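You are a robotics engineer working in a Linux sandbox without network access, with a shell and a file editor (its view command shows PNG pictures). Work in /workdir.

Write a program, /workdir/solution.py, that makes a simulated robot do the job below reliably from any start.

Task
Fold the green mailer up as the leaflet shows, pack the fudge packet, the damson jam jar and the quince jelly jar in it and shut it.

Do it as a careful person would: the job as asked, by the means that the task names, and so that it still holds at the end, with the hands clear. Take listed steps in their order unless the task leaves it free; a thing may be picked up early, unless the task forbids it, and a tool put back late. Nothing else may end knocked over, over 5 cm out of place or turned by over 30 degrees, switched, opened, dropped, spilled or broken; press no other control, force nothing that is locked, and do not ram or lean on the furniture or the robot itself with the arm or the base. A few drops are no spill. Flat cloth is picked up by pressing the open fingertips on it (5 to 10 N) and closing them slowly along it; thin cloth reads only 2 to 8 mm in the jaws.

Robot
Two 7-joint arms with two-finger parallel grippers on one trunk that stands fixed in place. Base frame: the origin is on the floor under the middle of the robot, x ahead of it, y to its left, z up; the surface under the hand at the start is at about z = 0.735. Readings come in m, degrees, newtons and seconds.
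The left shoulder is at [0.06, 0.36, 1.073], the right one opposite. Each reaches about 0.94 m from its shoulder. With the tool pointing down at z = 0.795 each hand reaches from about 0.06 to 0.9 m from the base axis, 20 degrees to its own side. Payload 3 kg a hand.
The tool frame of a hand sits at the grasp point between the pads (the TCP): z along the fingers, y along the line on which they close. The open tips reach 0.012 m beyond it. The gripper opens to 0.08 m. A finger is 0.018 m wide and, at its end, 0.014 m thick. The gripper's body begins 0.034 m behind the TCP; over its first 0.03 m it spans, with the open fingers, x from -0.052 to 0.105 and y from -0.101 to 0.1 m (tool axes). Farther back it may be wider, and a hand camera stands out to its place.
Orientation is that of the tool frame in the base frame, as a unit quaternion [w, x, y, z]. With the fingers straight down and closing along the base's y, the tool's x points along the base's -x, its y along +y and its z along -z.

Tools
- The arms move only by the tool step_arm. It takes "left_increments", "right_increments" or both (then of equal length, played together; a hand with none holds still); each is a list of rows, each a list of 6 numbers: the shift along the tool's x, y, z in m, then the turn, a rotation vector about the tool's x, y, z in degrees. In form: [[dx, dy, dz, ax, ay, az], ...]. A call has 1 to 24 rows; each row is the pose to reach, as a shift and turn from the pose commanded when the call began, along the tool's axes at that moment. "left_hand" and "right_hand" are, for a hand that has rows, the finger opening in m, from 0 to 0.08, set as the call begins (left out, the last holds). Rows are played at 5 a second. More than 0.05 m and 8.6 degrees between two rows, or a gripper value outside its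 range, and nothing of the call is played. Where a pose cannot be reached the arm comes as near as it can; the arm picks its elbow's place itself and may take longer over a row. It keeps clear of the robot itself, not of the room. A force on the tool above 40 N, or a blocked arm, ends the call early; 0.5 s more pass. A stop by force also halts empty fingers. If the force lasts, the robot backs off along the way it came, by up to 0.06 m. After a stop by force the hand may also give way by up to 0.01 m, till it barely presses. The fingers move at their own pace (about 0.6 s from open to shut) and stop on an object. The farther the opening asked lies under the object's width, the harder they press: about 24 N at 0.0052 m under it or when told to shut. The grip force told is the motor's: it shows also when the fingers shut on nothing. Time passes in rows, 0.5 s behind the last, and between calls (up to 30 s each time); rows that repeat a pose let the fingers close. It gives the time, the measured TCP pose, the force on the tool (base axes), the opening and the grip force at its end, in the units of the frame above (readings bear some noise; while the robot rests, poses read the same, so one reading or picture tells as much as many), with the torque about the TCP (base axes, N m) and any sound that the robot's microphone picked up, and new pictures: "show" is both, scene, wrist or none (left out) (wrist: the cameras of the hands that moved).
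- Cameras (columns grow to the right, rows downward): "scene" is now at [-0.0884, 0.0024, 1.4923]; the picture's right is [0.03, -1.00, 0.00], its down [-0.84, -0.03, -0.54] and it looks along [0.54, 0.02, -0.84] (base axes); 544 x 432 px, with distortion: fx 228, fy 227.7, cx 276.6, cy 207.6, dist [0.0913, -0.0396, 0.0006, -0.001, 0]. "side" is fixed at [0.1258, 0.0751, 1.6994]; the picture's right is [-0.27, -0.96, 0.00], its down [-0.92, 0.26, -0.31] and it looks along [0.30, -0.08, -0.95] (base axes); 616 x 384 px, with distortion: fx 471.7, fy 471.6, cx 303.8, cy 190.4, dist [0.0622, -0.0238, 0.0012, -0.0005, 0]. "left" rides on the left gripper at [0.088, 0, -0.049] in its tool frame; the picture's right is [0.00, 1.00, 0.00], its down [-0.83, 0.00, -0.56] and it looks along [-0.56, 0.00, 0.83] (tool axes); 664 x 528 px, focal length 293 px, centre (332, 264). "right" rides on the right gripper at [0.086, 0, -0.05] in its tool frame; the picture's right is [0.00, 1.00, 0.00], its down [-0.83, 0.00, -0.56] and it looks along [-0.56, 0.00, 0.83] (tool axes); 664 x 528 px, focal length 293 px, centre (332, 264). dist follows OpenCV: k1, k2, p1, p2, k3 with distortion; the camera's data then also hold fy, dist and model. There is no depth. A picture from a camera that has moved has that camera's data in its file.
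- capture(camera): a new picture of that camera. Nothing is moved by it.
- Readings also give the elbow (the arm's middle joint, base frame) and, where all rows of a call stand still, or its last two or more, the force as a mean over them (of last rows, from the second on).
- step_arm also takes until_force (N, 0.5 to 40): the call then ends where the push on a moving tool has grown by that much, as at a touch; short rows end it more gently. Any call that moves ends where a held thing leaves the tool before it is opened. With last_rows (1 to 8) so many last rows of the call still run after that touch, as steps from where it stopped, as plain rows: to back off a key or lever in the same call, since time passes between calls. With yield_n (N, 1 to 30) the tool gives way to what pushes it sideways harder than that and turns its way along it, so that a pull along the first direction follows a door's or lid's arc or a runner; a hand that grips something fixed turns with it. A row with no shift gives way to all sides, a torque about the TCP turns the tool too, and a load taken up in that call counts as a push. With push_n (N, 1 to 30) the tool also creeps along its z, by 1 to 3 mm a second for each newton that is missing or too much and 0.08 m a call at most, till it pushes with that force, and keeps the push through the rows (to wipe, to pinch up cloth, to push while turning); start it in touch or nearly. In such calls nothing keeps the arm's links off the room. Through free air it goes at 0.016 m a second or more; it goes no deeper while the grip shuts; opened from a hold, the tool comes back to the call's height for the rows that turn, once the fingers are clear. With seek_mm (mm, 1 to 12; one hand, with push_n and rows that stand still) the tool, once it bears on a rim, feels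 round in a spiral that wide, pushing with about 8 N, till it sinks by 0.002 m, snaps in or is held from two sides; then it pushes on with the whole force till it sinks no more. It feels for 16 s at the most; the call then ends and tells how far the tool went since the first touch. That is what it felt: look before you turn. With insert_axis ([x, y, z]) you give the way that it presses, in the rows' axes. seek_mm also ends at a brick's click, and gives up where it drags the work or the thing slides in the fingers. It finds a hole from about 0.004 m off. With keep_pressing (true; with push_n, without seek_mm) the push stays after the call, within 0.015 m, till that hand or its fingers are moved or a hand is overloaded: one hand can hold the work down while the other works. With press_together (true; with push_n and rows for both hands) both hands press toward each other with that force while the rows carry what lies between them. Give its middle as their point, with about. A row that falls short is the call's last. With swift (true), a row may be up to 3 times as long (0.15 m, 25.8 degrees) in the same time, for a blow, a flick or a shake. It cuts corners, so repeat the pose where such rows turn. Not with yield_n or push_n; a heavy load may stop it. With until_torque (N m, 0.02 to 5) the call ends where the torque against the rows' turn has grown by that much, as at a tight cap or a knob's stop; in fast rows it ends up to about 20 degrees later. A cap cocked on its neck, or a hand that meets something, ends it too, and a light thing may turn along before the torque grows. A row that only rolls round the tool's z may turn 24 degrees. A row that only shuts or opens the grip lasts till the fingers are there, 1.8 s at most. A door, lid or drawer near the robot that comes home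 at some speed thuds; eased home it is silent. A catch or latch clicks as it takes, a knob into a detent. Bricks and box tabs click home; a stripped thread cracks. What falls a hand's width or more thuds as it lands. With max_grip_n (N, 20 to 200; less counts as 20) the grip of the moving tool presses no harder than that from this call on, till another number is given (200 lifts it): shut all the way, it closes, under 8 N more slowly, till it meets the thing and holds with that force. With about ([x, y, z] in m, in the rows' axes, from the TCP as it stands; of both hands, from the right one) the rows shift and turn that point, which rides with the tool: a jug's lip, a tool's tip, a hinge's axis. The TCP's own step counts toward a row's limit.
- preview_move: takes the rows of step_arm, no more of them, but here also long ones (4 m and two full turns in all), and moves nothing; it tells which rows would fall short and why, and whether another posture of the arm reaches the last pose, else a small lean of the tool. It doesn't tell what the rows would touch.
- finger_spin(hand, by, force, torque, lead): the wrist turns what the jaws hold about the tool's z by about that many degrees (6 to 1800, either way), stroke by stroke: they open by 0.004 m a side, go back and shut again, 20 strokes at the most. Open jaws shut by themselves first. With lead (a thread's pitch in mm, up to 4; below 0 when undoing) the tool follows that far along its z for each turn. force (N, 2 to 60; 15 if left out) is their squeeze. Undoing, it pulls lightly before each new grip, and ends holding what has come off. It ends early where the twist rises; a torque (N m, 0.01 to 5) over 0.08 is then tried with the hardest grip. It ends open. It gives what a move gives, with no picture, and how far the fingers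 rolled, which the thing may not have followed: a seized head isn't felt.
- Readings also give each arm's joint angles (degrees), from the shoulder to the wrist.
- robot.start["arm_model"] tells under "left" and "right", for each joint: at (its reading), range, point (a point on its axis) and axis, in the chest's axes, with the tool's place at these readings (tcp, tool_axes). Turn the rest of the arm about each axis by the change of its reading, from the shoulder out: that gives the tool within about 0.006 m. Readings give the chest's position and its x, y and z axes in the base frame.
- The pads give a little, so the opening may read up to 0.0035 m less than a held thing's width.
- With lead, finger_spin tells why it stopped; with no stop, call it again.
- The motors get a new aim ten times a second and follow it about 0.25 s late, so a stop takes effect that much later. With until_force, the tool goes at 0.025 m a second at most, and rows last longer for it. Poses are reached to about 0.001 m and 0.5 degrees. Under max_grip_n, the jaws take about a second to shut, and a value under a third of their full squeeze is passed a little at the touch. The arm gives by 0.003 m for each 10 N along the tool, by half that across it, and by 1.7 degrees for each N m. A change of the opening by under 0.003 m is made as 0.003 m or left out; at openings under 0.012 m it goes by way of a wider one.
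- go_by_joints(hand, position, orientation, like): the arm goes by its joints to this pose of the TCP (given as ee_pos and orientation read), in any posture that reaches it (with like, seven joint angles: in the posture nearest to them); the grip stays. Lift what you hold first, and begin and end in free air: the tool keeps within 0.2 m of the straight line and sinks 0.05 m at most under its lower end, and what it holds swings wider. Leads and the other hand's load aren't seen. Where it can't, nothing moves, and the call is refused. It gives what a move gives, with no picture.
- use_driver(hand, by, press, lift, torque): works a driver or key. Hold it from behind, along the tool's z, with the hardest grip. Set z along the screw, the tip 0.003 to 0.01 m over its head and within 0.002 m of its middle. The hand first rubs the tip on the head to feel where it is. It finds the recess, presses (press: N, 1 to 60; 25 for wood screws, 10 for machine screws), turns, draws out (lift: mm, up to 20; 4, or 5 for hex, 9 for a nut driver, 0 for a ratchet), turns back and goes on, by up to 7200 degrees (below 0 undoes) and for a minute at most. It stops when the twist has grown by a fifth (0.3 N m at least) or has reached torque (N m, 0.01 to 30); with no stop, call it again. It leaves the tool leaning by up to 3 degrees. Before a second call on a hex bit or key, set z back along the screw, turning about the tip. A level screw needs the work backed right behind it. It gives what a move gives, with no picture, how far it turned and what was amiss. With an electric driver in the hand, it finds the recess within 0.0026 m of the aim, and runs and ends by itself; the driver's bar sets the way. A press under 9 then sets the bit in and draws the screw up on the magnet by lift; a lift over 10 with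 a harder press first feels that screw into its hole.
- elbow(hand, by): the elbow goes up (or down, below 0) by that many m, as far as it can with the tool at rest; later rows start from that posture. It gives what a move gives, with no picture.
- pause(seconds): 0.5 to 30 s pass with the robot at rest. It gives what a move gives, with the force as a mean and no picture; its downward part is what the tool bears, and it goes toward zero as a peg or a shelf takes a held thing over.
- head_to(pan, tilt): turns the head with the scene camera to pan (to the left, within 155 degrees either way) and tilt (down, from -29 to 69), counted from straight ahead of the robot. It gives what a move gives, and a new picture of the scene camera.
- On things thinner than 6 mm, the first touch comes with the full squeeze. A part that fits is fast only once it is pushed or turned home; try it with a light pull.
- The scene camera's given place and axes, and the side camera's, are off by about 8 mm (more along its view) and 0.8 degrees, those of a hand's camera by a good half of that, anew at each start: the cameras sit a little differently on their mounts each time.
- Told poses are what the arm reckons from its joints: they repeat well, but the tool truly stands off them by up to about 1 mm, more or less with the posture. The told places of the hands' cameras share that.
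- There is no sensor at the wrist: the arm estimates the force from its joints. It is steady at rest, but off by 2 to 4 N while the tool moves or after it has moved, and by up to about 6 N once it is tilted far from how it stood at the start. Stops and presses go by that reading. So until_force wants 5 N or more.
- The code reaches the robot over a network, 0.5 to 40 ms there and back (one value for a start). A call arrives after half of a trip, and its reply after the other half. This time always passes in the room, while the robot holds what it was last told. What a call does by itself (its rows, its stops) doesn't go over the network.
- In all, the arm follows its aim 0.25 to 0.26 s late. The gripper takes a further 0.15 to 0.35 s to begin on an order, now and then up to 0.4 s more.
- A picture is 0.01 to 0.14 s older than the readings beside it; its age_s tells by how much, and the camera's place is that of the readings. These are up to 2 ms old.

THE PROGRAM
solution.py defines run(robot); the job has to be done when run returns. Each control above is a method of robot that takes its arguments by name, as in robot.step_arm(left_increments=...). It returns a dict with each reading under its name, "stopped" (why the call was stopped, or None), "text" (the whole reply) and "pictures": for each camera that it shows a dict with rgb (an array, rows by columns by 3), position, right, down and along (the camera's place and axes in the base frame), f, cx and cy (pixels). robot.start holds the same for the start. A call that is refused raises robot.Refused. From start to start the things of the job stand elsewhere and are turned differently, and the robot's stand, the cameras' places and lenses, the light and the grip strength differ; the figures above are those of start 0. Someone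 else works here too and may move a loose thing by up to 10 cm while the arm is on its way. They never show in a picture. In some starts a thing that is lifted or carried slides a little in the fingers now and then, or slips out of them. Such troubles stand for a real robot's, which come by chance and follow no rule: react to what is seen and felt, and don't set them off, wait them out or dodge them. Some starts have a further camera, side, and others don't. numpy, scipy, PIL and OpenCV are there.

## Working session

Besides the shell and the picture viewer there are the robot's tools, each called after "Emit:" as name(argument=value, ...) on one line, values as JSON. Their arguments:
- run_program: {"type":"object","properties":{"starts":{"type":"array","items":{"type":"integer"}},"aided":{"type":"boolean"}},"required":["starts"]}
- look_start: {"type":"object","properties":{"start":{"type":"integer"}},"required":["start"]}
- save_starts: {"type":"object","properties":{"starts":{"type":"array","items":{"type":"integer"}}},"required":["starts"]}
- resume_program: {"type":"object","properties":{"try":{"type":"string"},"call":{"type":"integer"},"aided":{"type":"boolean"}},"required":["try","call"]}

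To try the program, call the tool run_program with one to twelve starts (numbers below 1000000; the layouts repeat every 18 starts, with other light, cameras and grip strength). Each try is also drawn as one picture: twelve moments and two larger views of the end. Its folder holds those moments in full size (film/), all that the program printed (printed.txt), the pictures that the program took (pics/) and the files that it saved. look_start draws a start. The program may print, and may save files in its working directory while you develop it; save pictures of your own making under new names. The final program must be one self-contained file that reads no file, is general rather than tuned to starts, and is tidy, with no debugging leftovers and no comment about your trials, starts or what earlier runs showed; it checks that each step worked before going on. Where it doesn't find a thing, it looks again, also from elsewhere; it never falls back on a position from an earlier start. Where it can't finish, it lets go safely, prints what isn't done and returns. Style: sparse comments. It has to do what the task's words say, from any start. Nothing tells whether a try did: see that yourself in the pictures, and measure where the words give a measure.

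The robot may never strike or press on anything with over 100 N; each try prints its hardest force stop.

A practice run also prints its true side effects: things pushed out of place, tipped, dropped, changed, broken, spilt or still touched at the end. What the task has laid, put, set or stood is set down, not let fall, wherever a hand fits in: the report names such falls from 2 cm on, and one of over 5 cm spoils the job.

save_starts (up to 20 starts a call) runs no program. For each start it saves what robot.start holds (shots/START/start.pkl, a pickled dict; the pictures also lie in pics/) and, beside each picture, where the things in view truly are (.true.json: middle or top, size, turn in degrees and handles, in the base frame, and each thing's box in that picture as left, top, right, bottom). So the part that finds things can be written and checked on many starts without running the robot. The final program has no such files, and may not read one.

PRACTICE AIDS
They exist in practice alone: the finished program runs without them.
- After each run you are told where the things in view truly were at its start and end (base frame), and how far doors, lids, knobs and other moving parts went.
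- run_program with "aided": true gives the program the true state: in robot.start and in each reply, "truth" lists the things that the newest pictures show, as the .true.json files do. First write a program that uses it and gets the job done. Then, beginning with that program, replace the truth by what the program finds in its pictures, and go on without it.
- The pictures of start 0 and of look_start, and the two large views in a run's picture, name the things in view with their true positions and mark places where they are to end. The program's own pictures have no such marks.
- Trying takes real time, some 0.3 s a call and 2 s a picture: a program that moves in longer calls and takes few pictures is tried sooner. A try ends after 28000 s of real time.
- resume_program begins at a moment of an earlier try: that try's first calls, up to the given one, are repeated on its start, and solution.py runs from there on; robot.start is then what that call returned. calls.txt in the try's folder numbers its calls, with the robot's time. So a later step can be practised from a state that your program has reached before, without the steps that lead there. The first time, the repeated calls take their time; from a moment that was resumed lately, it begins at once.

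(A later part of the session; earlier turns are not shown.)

```bash
cd /workdir/dev; ls; cat mk.sh; cat a_base.py
```

```text
a_base.py
b_flat.py
c_side.py
e1.py
e10.py
e11.py
e12.py
e2.py
e3.py
e4.py
e5.py
e6.py
e7.py
e8.py
e9.py
geo.py
kin.py
last.sh
lay.py
lib0.py
lib1.py
m1.py
m2.py
m3.py
m4.py
m5.py
m6.py
m7.py
mk.sh
rect.py
t1.py
t10.py
t2.py
t3.py
t4.py
t5.py
t6.py
t7.py
t8.py
t9.py
top.py
z_dbg.py
#!/bin/bash
cd /workdir/dev; cat "$@" > ../solution.py
import re

import numpy as np
import cv2
from scipy.optimize import least_squares
from scipy.spatial.transform import Rotation

TIP = 12.3
DOWN = np.diag([-1.0, 1.0, -1.0])
HANDS = ('left', 'right')
SIGN = {'left': 1, 'right': -1}
# Corners of the gripper's body, plug and camera in the tool frame.
BULK = np.array([(x, s * y, z) for s in (-1, 1) for x, y, z in (
    (-20, 100, -34), (20, 100, -34), (-32, 100, -92), (32, 100, -92), (-52, 17, -40), (72, 16, -36), (108, 16, -36))])


class Trouble(Exception):
    """A step did not come out as planned."""


def vec(*a):
    return np.array(a, float)


def cs(a):
    return np.cos(np.radians(a))


def sn(a):
    return np.sin(np.radians(a))


def wrap(a, period=360):
    return (a + period / 2) % period - period / 2


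def turn(axis, a):
    x, y, z = axis
    k = np.array([[0, -z, y], [z, 0, -x], [-y, x, 0.0]])
    return np.eye(3) + sn(a) * k + (1 - cs(a)) * k @ k


def rx(a):
    return turn((1, 0, 0), a)


def ry(a):
    return turn((0, 1, 0), a)


def rz(a):
    return turn((0, 0, 1), a)


def hand(camera, toward=0, lean=0):
    """Fingers down, camera at one azimuth, the wrist leaning toward another."""
    return turn((-sn(toward), cs(toward), 0), lean) @ rz(camera - 180) @ DOWN


def at(R, point, x=0, y=0):
    """The pose that puts the point x, y of the fingertips' end face there."""
    return np.asarray(point, float) - R @ vec(x, y, TIP), R


def shifted(pose, *d):
    return pose[0] + vec(*d), pose[1]


# The mailer's own frame, in mm: x along the base, y toward the lid.
HINGES = {'front': ('base', (0, -49), (-1, 0)), 'back': ('base', (0, 49), (1, 0)),
          'lid': ('back', (0, 112), (1, 0)), 'flap': ('lid', (0, 206.6), (1, 0))}
for _end, _s in (('L', -1), ('R', 1)):
    for _name, _parent, _x in (('fear', 'front', 87.4), ('bear', 'back', 87.4), ('out', 'base', 90.8),
                               ('top', 'out' + _end, 153.8), ('in', 'top' + _end, 160.6), ('wing', 'lid', 79.6)):
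        HINGES[_name + _end] = (_parent, (_s * _x, 0), (0, -_s))


def panel(name, folds):
    if name == 'base':
        return np.eye(3), vec(0, 0, 1.5)
    parent, point, axis = HINGES[name]
    R, t = panel(parent, folds)
    Q, point = turn((*axis, 0), folds.get(name, 0)), vec(*point, 0)
    return R @ Q, t + R @ (point - Q @ point)


def on(name, folds, x, y, z=0):
    """Where a point of the flat blank is once the card is folded."""
    R, t = panel(name, folds)
    return R @ vec(x, y, z) + t


def against(R, name, folds, x, y, face=-1, gap=0):
    """The pose in which the shut fingertips touch a panel's outer (-1) or inner face."""
    normal = panel(name, folds)[0][:, 2] * face
    off = 1.5 + gap + 9 * abs(normal @ R[:, 0]) + 14 * abs(normal @ R[:, 1])
    return at(R, on(name, folds, x, y) + normal * off)


class Rig:
    """The two arms, moved in mm in a frame that lies on the table."""

    def __init__(self, robot):
        self.robot, self.now = robot, robot.start
        self.origin, self.axes = vec(0, 0, 735), np.eye(3)
        self.goal = {h: self.measured(h) for h in HANDS}
        self.heard = ''

    def call(self, name, **kw):
        reply = getattr(self.robot, name)(**kw)
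        if 'left_ee_pos' in reply:
            self.now = reply
        return reply

    def frame(self, x=0, y=0, yaw=0):
        self.origin, self.axes = vec(x, y, self.origin[2]), rz(yaw)

    def measured(self, h):
        w, x, y, z = self.now[h + '_orientation']
        return 1000 * vec(*self.now[h + '_ee_pos']), Rotation.from_quat([x, y, z, w]).as_matrix()

    def local(self, pose):
        return self.axes.T @ (pose[0] - self.origin), self.axes.T @ pose[1]

    def world(self, pose):
        return self.origin + self.axes @ pose[0], self.axes @ pose[1]

    def pose(self, h):
        return self.local(self.measured(h))

    def aim(self, h):
        return self.local(self.goal[h])

    def force(self, h):
        return self.axes.T @ vec(*self.now[h + '_wrist_force'])

    def opening(self, h):
        return 1000 * self.now[h + '_opening']

    def rows(self, paths, step, swing):
        """Cuts paths with equally many poses into rows that are played together."""
        rows, last = {h: [] for h in paths}, dict(self.goal)
        for poses in zip(*paths.values()):
            ends = {h: self.world(p) for h, p in zip(paths, poses)}
            spin = {h: Rotation.from_matrix(last[h][1].T @ R).as_rotvec() for h, (_, R) in ends.items()}
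            n = max(max(np.linalg.norm(ends[h][0] - last[h][0]) / step, np.degrees(np.linalg.norm(spin[h])) / swing)
                    for h in ends)
            n = max(1, int(np.ceil(n - 1e-6)))
            for h, (p, _) in ends.items():
                p0, R0 = last[h]
                rows[h] += [(p0 + (p - p0) * i / n, R0 @ Rotation.from_rotvec(spin[h] * i / n).as_matrix())
                            for i in range(1, n + 1)]
            last.update(ends)
        return rows

    def move(self, paths, step=40, swing=8, jaws=None, strict=True, **kw):
        """Follows the paths. Unless strict, a stop or a pose out of reach only ends the move."""
        rows, jaws = self.rows(paths, step, swing), jaws or {}
        self.heard = ''
        if min((BULK @ R[2]).min() + p[2] for h in rows for p, R in rows[h]) < self.origin[2] - 1:
            raise Trouble('the hand would meet the table')
        args = {h + '_hand': jaws[h] / 1000 for h in jaws if jaws[h] is not None}
        for _ in range(40):
            for h in paths:
                p0, R0 = self.goal[h]
                args[h + '_increments'] = [
                    [*map(float, R0.T @ (p - p0) / 1000), *map(float, Rotation.from_matrix(R0.T @ R).as_rotvec(degrees=True))]
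                    for p, R in rows[h][:24]]
            reply = self.call('step_arm', **args, **kw)
            self.heard += reply['text']
            stop, short = reply['stopped'], 'as far as the arm can' in reply['text']
            if not stop and not short:
                self.goal.update({h: rows[h][:24][-1] for h in paths})
                rows, args = {h: rows[h][24:] for h in paths}, {}
                if not any(rows.values()):
                    return True
                continue
            trace(self, reply)
            wanted, self.goal = self.goal, {h: self.measured(h) for h in HANDS}
            # A stop also relaxes the idle hand, which has to bear down again.
            for h in set(HANDS) - set(paths):
                if np.linalg.norm(wanted[h][0] - self.goal[h][0]) > 1.5:
                    self.go(h, self.local(wanted[h]), step=3)
            if not strict:
                return False
            if short or 'left the tool' not in stop:
                raise Trouble('a pose is out of reach' if short else 'the arm met something')
            # Card that gives way between the jaws is taken for a lost load, so the move goes on.
            done = int(re.search(r'row (\d+)', stop + reply['text']).group(1)) - 1
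            rows = self.rows({h: [*map(self.local, rows[h][done:])] for h in paths}, step, swing)
        raise Trouble('the arm keeps being stopped')

    def go(self, h, *poses, step=40, swing=8, jaws=None, **kw):
        return self.move({h: poses}, step, swing, {h: jaws}, **kw)

    def by(self, h, *d, **kw):
        return self.go(h, shifted(self.aim(h), *d), **kw)

    def grip(self, h, jaws, rows=4, **kw):
        return self.go(h, *[self.aim(h)] * rows, jaws=jaws, **kw)

    def probe(self, h, step, most, force=4):
        """Goes on in steps until the hand bears on something; the first step has to be free."""
        way = vec(*step) / np.linalg.norm(step)
        self.by(h, *step)
        free = self.force(h)
        for _ in range(most):
            self.by(h, *step)
            print('   probe',round((free - self.force(h)) @ way,1),end='')
            if (free - self.force(h)) @ way > force:
                return self.pose(h)[0]
        raise Trouble('nothing was felt where it should be')

    def posture(self, h, pose, swivel=0):
        """Joint angles for a pose in the base frame, with the elbow up and the wrist clear of its stops."""
        model = {k: np.array(v, float) for k, v in self.robot.start['arm_model'][h].items()}
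        low, high = model['range'].T
        chest, axes = 1000 * vec(*self.robot.start['chest position']), np.array(self.robot.start['chest axes']).T
        goal, facing = axes.T @ (pose[0] - chest), axes.T @ pose[1]
        found = []
        for q5, q7 in ((0, -30), (70, -130), (-70, 60), (70, 20), (-70, -100), (130, -140), (-130, -20)):
            q = vec(0, 25, swivel, 130, q5, 40, q7)
            for _ in range(40):
                R, t, points, spins = np.eye(3), np.zeros(3), [], []
                for point, axis, a in zip(1000 * model['point'], model['axis'], q - model['at']):
                    points.append(R @ point + t)
                    spins.append(R @ axis / np.linalg.norm(axis))
                    Q = turn(spins[-1], a)
                    R, t = Q @ R, Q @ (t - points[-1]) + points[-1]
                tcp = R @ (1000 * model['tcp']) + t
                miss = np.r_[goal - tcp, 300 * Rotation.from_matrix(facing @ model['tool_axes'] @ R.T).as_rotvec()]
                if np.linalg.norm(miss) < 1:
                    cramp = np.maximum(0, 40 - np.minimum(q - low, high - q)).sum()
                    found.append((abs(q[4]) + 3 * cramp + 5 * max(0, 10 - q[5]), list(q)))
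                    break
                J = np.vstack([np.cross(spins, tcp - np.array(points)).T, 300 * np.array(spins).T])
                J[:, 2] = 0
                d = np.degrees(J.T @ np.linalg.solve(J @ J.T + 100 * np.eye(6), miss))
                q = np.clip(q + d * min(1, 20 / np.abs(d).max()), low + 3, high - 3)
        return [*map(float, min(found)[1])] if found else None

    def jump(self, h, pose, swivel=0):
        """A long way through free air, gone by the joints so that the elbow does not wander."""
        p, R = self.world(pose)
        x, y, z, w = map(float, Rotation.from_matrix(R).as_quat())
        like = self.posture(h, (p, R), swivel) or self.now[h + '_joint angles']
        try:
            reply = self.call('go_by_joints', hand=h, position=[*map(float, p / 1000)], orientation=[w, x, y, z], like=like)
        except self.robot.Refused as why:
            print('  REFUSED',why)
            return self.go(h, pose)
        self.goal[h] = self.measured(h)
        if reply['stopped']:
            trace(self, reply)
            raise Trouble('the arm met something')

    def rise(self, h, height):
        p, R = self.aim(h)
        if p[2] < height - 1:
            self.go(h, (vec(*p[:2], height), R))

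    def travel(self, h, pose, height, jaws=None, swivel=0):
        """Up to that height, across, and down to the pose."""
        self.rise(h, height)
        self.jump(h, (vec(*pose[0][:2], max(height, pose[0][2])), pose[1]), swivel)
        self.go(h, (vec(*pose[0][:2], min(max(height, pose[0][2]), pose[0][2] + 35)), pose[1]), jaws=jaws)
        self.go(h, pose, step=12)
```

```bash
cd /workdir/dev; cat z_dbg.py b_flat.py c_side.py; cat m6.py m7.py m1.py
```

```text
TRUE={'base':'green mailer','front':'front wall','back':'back wall','lid':'lid','flap':'tuck flap'}
for n,w in(('L','left'),('R','right')):
    for k,v in(('fear','front ear'),('bear','back ear'),('out','outer wall'),('top','wall top'),('in','inner wall'),('wing','lid wing')): TRUE[k+n]=w+' '+v
MID={'base':(0,0),'front':(0,-80),'back':(0,80.6),'lid':(0,159.4)}
for n,s in(('L',-1),('R',1)):
    for k,v in(('fear',(108.8,-79)),('bear',(108.8,79)),('out',(122.4,0)),('top',(157.3,0)),('in',(191.3,0)),('wing',(102.5,159.1))): MID[k+n]=(s*v[0],v[1])
TH={}
def trace(rig,reply):
    if 'as was asked' in (reply['stopped'] or ''): return
    ex=[l for l in reply['text'].split('\n') if not l.startswith(('time','left_','right_','chest','head','left joints','right joints','stops so','truth'))]
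    print('  MSG',' | '.join(ex)[:260]); say(rig,'  ',*HANDS)
def say(rig,tag,*hs):
    for h in hs: print(f"{tag} {h[0]} p={rig.pose(h)[0].round().astype(int)} F={rig.force(h).round().astype(int)} o={rig.opening(h):.0f} q={np.round(rig.now[h+'_joint angles']).astype(int)}".replace('  ',' '))
def truth(rig,*cams):
    new={}
    for c in cams or ('scene',):
        for x in rig.call('capture',camera=c).get('truth') or (): new[x['name'].replace('green mailer ','')]=x
    TH.update(new)
    folds={k:TH[v]['now'] for k,v in TRUE.items() if 'now' in TH.get(v,{})}
    def fresh(k): return k=='base' or (TRUE[k] in new and fresh(HINGES[k][0]))
    ks=[k for k in MID if TRUE[k] in new and fresh(k)]
    m=TH.get('green mailer')
    if len(ks)<2: return (m['centre'][0]*1000,m['centre'][1]*1000,m['yaw']),folds,new
    P=np.array([on(k,folds,*MID[k])[:2] for k in ks]); Q=np.array([new[TRUE[k]]['centre'][:2] for k in ks])*1000
    a=(P-P.mean(0))@[1,1j]; b=(Q-Q.mean(0))@[1,1j]; yaw=np.degrees(np.angle((b*a.conj()).sum()))
    return (*(Q.mean(0)-rz(yaw)[:2,:2]@P.mean(0)),yaw),folds,new
def look(rig,tag,*cams,only=None):
    pose,folds,new=truth(rig,*cams); m=TH['green mailer']
    d=rig.axes.T@(vec(*pose[:2],735)-rig.origin)
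    print(tag,' '.join(f"{k}={v:.0f}{'?'*(TRUE[k] not in new)}" for k,v in folds.items() if abs(v)>2.5 and (only is None or k in only.split())),f"|{d[0]:.0f},{d[1]:.0f},{wrap(pose[2]-np.degrees(np.arctan2(rig.axes[1,0],rig.axes[0,0]))):.1f}",f"t{m['tilt']}"*(m['tilt']>0))
    return pose,folds
def see(rig,*cams):
    pose,folds,_=truth(rig,*cams); rig.frame(*pose); return pose,folds
COUNT=[0]
_call=Rig.call
def _counted(self,name,**kw):
    COUNT[0]+=1; return _call(self,name,**kw)
Rig.call=_counted
def mark(t): print('@',COUNT[0],t)
def gf(rig,h): return f"g={rig.now[h+'_grip_force']:.1f}"+' CLICK'*('click' in rig.heard)
_truth=truth
def truth(rig,*cams):
    pose,folds,new=_truth(rig,*cams)
    if 'back wall' not in new:
        for k in('bearL','bearR'):
            if TRUE[k] in new:
                c=rz(-pose[2])@(vec(*new[TRUE[k]]['centre'])*1000-vec(*pose[:2],735))
                folds['back']=min(np.arange(20,110,.5),key=lambda a:np.linalg.norm(on(k,{**folds,'back':a},*MID[k])-c)); new['back wall']=0
    return pose,folds,new
ONLY='front back lid flap outL topL inL'
def st(rig,s,t):
    A=WORKER[s]; e=END[s]
    h=' | '.join(l for l in rig.heard.split('\n') if l and not l.startswith(('time','left_','right_','chest','head','left joints','right joints','stops so','truth')))[:160]
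    F=rig.force(A).round(); M=(rig.axes.T@rig.now[A+'_moment']).round(2); g=gf(rig,A)
    pose,f,new=truth(rig,'left','right','scene'); f={**dict.fromkeys(TRUE,np.nan),**f}; o=f['out'+e]; t2=o+f['top'+e]; i=t2+f['in'+e]
    d=rig.axes.T@(vec(*pose[:2],735)-rig.origin)
    q=lambda k:'?'*(TRUE[k] not in new)
    print(t,f"f{f['front']:.0f}{q('front')} b{f['back']:.0f}{q('back')} l{f['lid']:.0f} o{o:.1f}{q('out'+e)} t{f['top'+e]:.1f}{q('top'+e)} tab{q('in'+e)}={90.83+63.02*cs(o)+6.78*cs(t2)+63.9*cs(i):.2f},{1.5+63.02*sn(o)+6.78*sn(t2)+63.9*sn(i):.1f}",g,f"op{rig.opening(A):.1f}",rig.pose(A)[0].round(),F,M,f"box{d[0]:.0f},{d[1]:.0f},{wrap(pose[2]-np.degrees(np.arctan2(rig.axes[1,0],rig.axes[0,0]))):.1f}",'T%s'%TH['green mailer']['tilt'],h)
    return f


def rest(rig, *hands, height=150):
    for h in hands:
        rig.rise(h, height)
        rig.jump(h, rig.local((vec(470, 340 * SIGN[h], rig.origin[2] + 230), DOWN)))


def slide_blank(rig, target):
    """Two fingertips turn and slide the flat blank, stroke by stroke."""
    hub = vec(0, 40, 0)
    for _ in range(8):
        (x, y, yaw), _ = see(rig)
        left = wrap(target[2] - yaw)
        if abs(left) < 3 and np.hypot(target[0] - x, target[1] - y) < 10:
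            return
        a = left / max(1, np.ceil(abs(left) / 60))
        rig.frame()
        start, end = vec(x, y, 0) + rz(yaw) @ hub, vec(*target[:2], 0) + rz(target[2]) @ hub

        def poses(t, z):
            line = a * (t - .5)
            return {h: at(hand(180 + line, line + 90 * SIGN[h], 8),
                          start + (end - start) * t + rz(line) @ vec(0, 115 * SIGN[h], z), y=14 * SIGN[h]) for h in HANDS}

        def play(*marks, **kw):
            rig.move({h: [poses(*m)[h] for m in marks] for h in HANDS}, **kw)

        for h in HANDS:
            rig.jump(h, poses(0, 120)[h])
        play((0, 12), jaws=dict.fromkeys(HANDS, 0))
        play((0, -2), step=3)
        play(*[(t, -2) for t in np.linspace(0, 1, 13)], step=10)
        play((1, 10), (1, 120))
        rest(rig, *HANDS)
        look(rig,'slid')
    raise Trouble('the blank did not slide into place')


def hold_down(rig, h, point, toward, force=18, jaws=45):
    """Presses two fingertips on flat card, with the wrist leaning out of the way."""
    R = hand(toward + 180, toward, 45)
    rig.travel(h, at(R, (*point, 15), -9), 150, jaws)
    rig.go(h, at(R, (*point, 3 - force / 2.4), -9), step=3)


def pad(lean, y, z):
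    """The pose that puts the lower edge of the outer open finger's pad there."""
    return at(hand(180, -90, lean), (40, y, z), y=-40)


def lift_edge(rig):
    """A pad bears on the front edge and carries it up until the back crease keeps it off the table."""
    rig.travel('right', pad(3, -124, 7), 100, 80)
    floor = rig.probe('right', (0, 0, -2.5), 5)[2] - pad(3, 0, 0)[0][2]
    rig.go('right', pad(3, -121, floor + .1))
    crease = rig.probe('right', (0, 2.5, 0), 7)[1] - pad(3, 0, 0)[0][1] + 160.3

    def arc(a):
        r = 161 - np.interp(a, (0, 30), (3, 5))
        return pad(3, crease - r * cs(a), floor + .1 + r * sn(a))

    rig.go('right', arc(0), step=1)
    rig.go('right', *map(arc, np.r_[1:8, 8:49:2]), shifted(arc(48), 0, -30, 6), step=8)
    return crease - 49


def wall_pose(base, wall, height=47, x=40, camera=180):
    """The pose that holds the front wall at one slope while the base is rolled up to another."""
    p = vec(x, 49 - 98 * cs(base) - height * cs(wall), 1.5 + 98 * sn(base) + height * sn(wall))
    return p, rx(90 - wall) @ hand(camera)


def scoop_wall(rig):
    """The same finger goes under the raised edge, carries it up, and the jaws shut on the wall."""
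    def under(a, lean):
        return pad(lean, 49 - 161 * cs(a) + 27 * sn(lean), 161 * sn(a) - 27 * cs(lean))

    rig.travel('right', pad(40, -150, 14), 80, swivel=0)
    rig.go('right', pad(40, -102, 14), *[under(a, 42) for a in (14, 20, 26, 33)], step=8)
    look(rig,'under','right'); say(rig,'under','right')
    rig.grip('right', 0)


def roll(rig, height, *slopes, **kw):
    """Carries the held front wall through these pairs of base and wall slopes."""
    path = [wall_pose(*(np.array(a) + t * np.subtract(b, a)), height)
            for a, b in zip(slopes, slopes[1:]) for t in np.linspace(0, 1, 9)[1:]]
    rig.go('right', *path, step=10, swing=5, **kw)


def crease_back(rig):
    """Rolls the base up over the lid, and returns how high up the front wall is held."""
    _, y, z = rig.pose('right')[0]
    height = np.hypot(49 - y, z - 1.5) - 98
    roll(rig, height, (47, 48), (74, 72), (44, 48))
    rig.by('left', 0, 0, 20, step=10)
    hold_down(rig, 'left', (-45, 198), 90, 15, 70)
    roll(rig, height, (44, 48), (92, 86))
    height = rig.probe('right', (0, 0, -2.5), 9, 7)[2] - 99.5
    print('height',height); look(rig,'92','right','scene')
    roll(rig, height, (92, 86), (118, 100), strict=False)
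    say(rig,'122',*HANDS); look(rig,'122','right','scene')
    roll(rig, height, (108, 95), (70, 70))
    return height


WORKER = {1: 'left', -1: 'right'}
END = {1: 'R', -1: 'L'}


def front_grip(s, slope, height=47):
    """Holds the front wall at the end away from side s."""
    return on('front', {'front': slope}, -s * (68 if s < 0 else 56), -49 - height), rx(90 - slope) @ hand(90 + 90 * s, 90 + 90 * s, 25)


def drawn_back(pose, by):
    return pose[0] - by * pose[1][:, 2], pose[1]


def take_front(rig, s, slope):
    """Comes down leaning outward, so that the camera passes a side wall that stands."""
    h, held = WORKER[-s], max(slope, 62)
    first = np.clip(slope - 14, 62, 66)
    R = front_grip(s, first)[1]
    rig.travel(h, (front_grip(s, min(slope, first), 95)[0], R), 200, 54, 25)
    rig.go(h, (front_grip(s, min(slope, first))[0], R), (front_grip(s, slope)[0], front_grip(s, held)[1]), step=10, swing=5)
    rig.grip(h, 0)
    rig.go(h, front_grip(s, held), step=5)


def let_go(rig, h, jaws=40):
    rig.grip(h, jaws, 3)
    up = np.cross((1, 0, 0), rig.aim(h)[1][:, 1])
    rig.by(h, *(60 * up * np.sign(up[2])), step=20)


def carry(rig, h, target):
    """Moves the held mailer to a place and heading."""
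    held, yaw = rig.aim(h), np.degrees(np.arctan2(rig.axes[1, 0], rig.axes[0, 0]))
    start, path = vec(*rig.origin[:2], yaw), []
    way = vec(*target) - start
    way[2] = wrap(way[2])
    for t in np.linspace(0, 1, 13):
        rig.frame(*(start + t * way))
        path.append(rig.world(shifted(held, 0, 0, 4)))
    rig.go(h, *map(rig.local, path), held, step=20)


def sideways(s, lean=58):
    return hand(90 + 90 * s, 90 - 90 * s, lean)


def fold_ears(rig, s, folds):
    h, R = WORKER[s], sideways(s)
    for ear, wall, y in (('bear', 'back', 1), ('fear', 'front', -1)):
        def pose(e, gap=0):
            p, _ = against(R, ear + END[s], {**folds, ear + END[s]: e}, s * 119.4, y * 70, gap=gap)
            up = vec(0, y * cs(folds[wall]), sn(folds[wall]))
            return p + up * (36 - p[2]) / up[2], R

        before = shifted(pose(0, 16), s * 40, 0, 3)
        if y > 0:
            rig.travel(h, before, 150, 0)
        else:
            rig.go(h, before)
        rig.go(h, pose(0, 16), *map(pose, range(10, 121, 10)), step=8)
        rig.by(h, s * 65, 0, 5)


def raise_side(rig, s, folds):
    h, other, R, name = WORKER[s], WORKER[-s], sideways(s), END[s]

    def pose(a, r):
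        return against(R, 'out' + name, {'out' + name: a}, s * (90.8 + r), 0)

    rig.go(h, at(R, (s * 250, 0, 45)))
    rig.by(other, 0, 0, 75, step=15)
    rig.go(h, at(R, (s * 250, 0, 27)), at(R, (s * 190, 0, 27)), step=20)
    rig.by(other, 0, 0, -75, step=10)
    rig.go(h, *[pose(a, np.interp(a, (20, 40, 55, 90), (100, 88, 66, 52))) for a in range(20, 121, 5)], step=10)
    rig.call('pause', seconds=25)
    look(rig,'up',h,'scene')
    rig.go(h, shifted(pose(120, 52), s * 70, 0, 60), at(R, (s * 230, 0, 140)))


def lid_push(s, slope, back=0):
    """One open finger bears on the outside of the wing away from side s."""
    R = hand(90 + 90 * s, 90 + 90 * s, 40)
    return at(R, on('back', {'back': slope}, -s * 88, 174) - vec(0, 28, 0) - back * R[:, 2])


def raise_lid(rig, s, slope):
    h = WORKER[-s]
    rig.travel(h, shifted(lid_push(s, slope, 60), 0, 28, 0), 220, 56)
    rig.go(h, shifted(lid_push(s, slope), 0, 28, 0), step=15)
    rig.go(h, *[lid_push(s, a) for a in np.linspace(slope + 8, 94, 10)], step=6)


def straddle(s, x, y, z, lean=0):
    """Fingers either side of the side wall; x, y, z place the middle between their tips."""
    return at(ry(-s * lean) @ hand(-90, -90, 22) @ rz(-s * lean), (s * x, y, z))


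def hook(rig, s, y, z, lean=0):
    """The inner finger draws the inner wall over the ears and down."""
    h = WORKER[s]
    rig.travel(h, straddle(s, 240, y, 86), 200, 64, 25)
    way = (195, 88), (155, 106), (129, 107), (112, 101), (102, 88), (98, 73), (94, 58), (88, 50)
    rig.go(h, *[straddle(s, a, y, b) for a, b in way], straddle(s, 87.7, y, z, lean), step=10)


def bear(rig, h, force):
    """Sets the downward push of a hand; true if a click was heard."""
    for _ in range(12):
        miss = force - rig.force(h)[2]
        if abs(miss) < 1.5:
            break
        moved = rig.by(h, 0, 0, -np.clip(miss / 3.3, -4, 2.5), step=1, strict=False)
        if 'click' in rig.heard:
            return True
        if not moved and 'limit' in rig.heard:
            break
    return False


def trap_ears(rig, s, back):
    """Rolls the first side over while the front and back walls stand, so that it keeps both up."""
    h, other = WORKER[s], WORKER[-s]
    rig.go(other, front_grip(s, 90), step=3)
    hook(rig, s, -18, 42, 5)
    rig.probe(h, (0, 0, -2), 12, 12); print(); st(rig,s,'palm')
    rig.grip(other, 20)
    rig.by(h, 0, 3, 0, step=1)
    let_go(rig, other, 26)
    rest(rig, other)
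    raise_lid(rig, s, back); st(rig,s,'lid')
    rig.by(h, 0, 3, -2, step=2)
    rig.grip(h, 26, 5)
    (p, R), Q, palm = rig.aim(h), ry(3.3 * s), vec(11 * s, -49, 64)
    p = palm + Q @ (p - palm) + vec(1.5 * s, 0, 0)
    rig.go(h, (p, Q @ R), (p + vec(s, 0, 1), straddle(s, 0, 0, 0)[1]), step=1, swing=1)
    rig.by(other, 0, 25, 0, step=5)
    rig.by(other, -60 * s, 30, 60)
    rest(rig, other); st(rig,s,'P'); mark('P')
    centre_palm(rig, s)


def centre_palm(rig, s):
    """With the front wall held, the palm moves from the roll's end to its middle."""
    h = WORKER[s]
    take_front(rig, s, 82)
    rig.go(WORKER[-s], front_grip(s, 89), step=3)
    bear(rig, h, 9)
    rig.grip(h, 18, 12); st(rig,s,'18')
    z = rig.pose(h)[0][2] - straddle(s, 0, 0, 0)[0][2]
    rig.go(h, straddle(s, 87.4, -15, z + 5), step=1.5); st(rig,s,'up')
    rig.go(h, straddle(s, 87.4, 0, z + 4.5), step=3); st(rig,s,'moved')


def latch(rig, s):
    """The jaws sweep the tab over its slot and then hold it there lightly while the palm presses it home."""
    h = WORKER[s]

    def loosen(jaws):
        rig.grip(h, jaws, 8)
        rig.goal[h] = rig.measured(h)

    for jaws in (9, 0, 0):
        rig.grip(h, jaws, 8); st(rig,s,'shut')
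        for _ in range(4):
            if rig.opening(h) > 11:
                rig.by(h, 0, 0, .8); st(rig,s,'jam')
        if rig.opening(h) > 11:
            loosen(rig.opening(h) + 3)
            continue
        for more in (.2, .6, 1):
            if rig.now[h + '_grip_force'] > 12:
                bear(rig, h, 15)
                loosen(rig.opening(h) + more); st(rig,s,'light')
        if bear(rig, h, 30):
            return
        st(rig,s,'30')
        loosen(16); st(rig,s,'open')
        if bear(rig, h, 37):
            return
        st(rig,s,'37')
        bear(rig, h, 6)
        rig.by(h, 0, 0, 4, step=2)
    raise Trouble('the tab did not click into its slot')


def leave_side(rig, s):
    h = WORKER[s]
    rig.grip(h, 50)
    rig.by(h, 0, -20, 75, step=15)
    rest(rig, h)
ONLY='front back outL topL inL fearL bearL'
def run(robot):
    rig=Rig(robot); COUNT[0]=111
    _,f=see(rig,'right','scene'); rig.grip('right',0)
    carry(rig,'right',(470,0,90)); let_go(rig,'right'); _,f=see(rig,'right','scene')
    for s in (1,-1):
        A,B=WORKER[s],WORKER[-s]
        take_front(rig,s,f['front'])
        if s<0: let_go(rig,A)
        _,f=see(rig,B,'scene'); mark('held')
        fold_ears(rig,s,f); raise_side(rig,s,f); _,f=look(rig,'side',A,'scene'); mark('side')
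    rig.go(B,*[front_grip(s,a) for a in (72,80,87)],step=5); see(rig,'left','scene'); look(rig,'B','left','scene'); mark('front')
    hook(rig,s); mark('hooked')
    let_go(rig,B,30); _,f=look(rig,'free','left','right','scene',only=ONLY); say(rig,'',A); mark('free')
ONLY='front back outL topL inL fearL bearL outR topR inR fearR bearR'
def run(robot):
    rig=Rig(robot); COUNT[0]=242; s=-1; A,B=WORKER[s],WORKER[-s]; _,f=see(rig,"left","right","scene")
    centre_palm(rig,s); latch(rig,s); st(rig,s,'latched'); leave_side(rig,s); _,f=look(rig,'one',A,B,'scene'); see(rig,A,B,'scene'); mark('one')
    s=1; A,B=B,A
    take_front(rig,s,f['front']); let_go(rig,A); rig.go(B,front_grip(s,89),step=3); rest(rig,A); see(rig,A,B,'scene'); mark('handed')
    hook(rig,s,0,31); rig.grip(A,26); let_go(rig,B,26); rest(rig,B); st(rig,s,'hooked'); mark('hooked')
    latch(rig,s); st(rig,s,'latched'); mark('latched')
    leave_side(rig,s); look(rig,'two','left','right','scene'); mark('two')
def park(rig,h,p,yaw,z,to):
    R=hand(180+yaw); rig.travel(h,(vec(*p,z),R),150,75); rig.grip(h,0,5); rig.travel(h,(vec(*to,z+.5),DOWN),90,step=15); rig.grip(h,70); rig.by(h,0,0,100)
def run(robot):
    rig=Rig(robot); rest(rig,*HANDS); truth(rig)
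    J=sorted([vec(*TH[k]['centre'][:2])*1000 for k in('damson jam jar','quince jelly jar')],key=lambda p:p[0])
    park(rig,'left',J[0],0,24,(380,470)); park(rig,'left',J[1],0,24,(500,470))
    f=TH['fudge packet']; park(rig,'right',vec(*f['centre'][:2])*1000,wrap(f['yaw'],180),15,(420,-440))
    rest(rig,*HANDS)
    slide_blank(rig,(480,-60,0)); see(rig)
    fold_front(rig); look(rig,'front'); see(rig)
    raise_lid(rig); look(rig,'lid')
```

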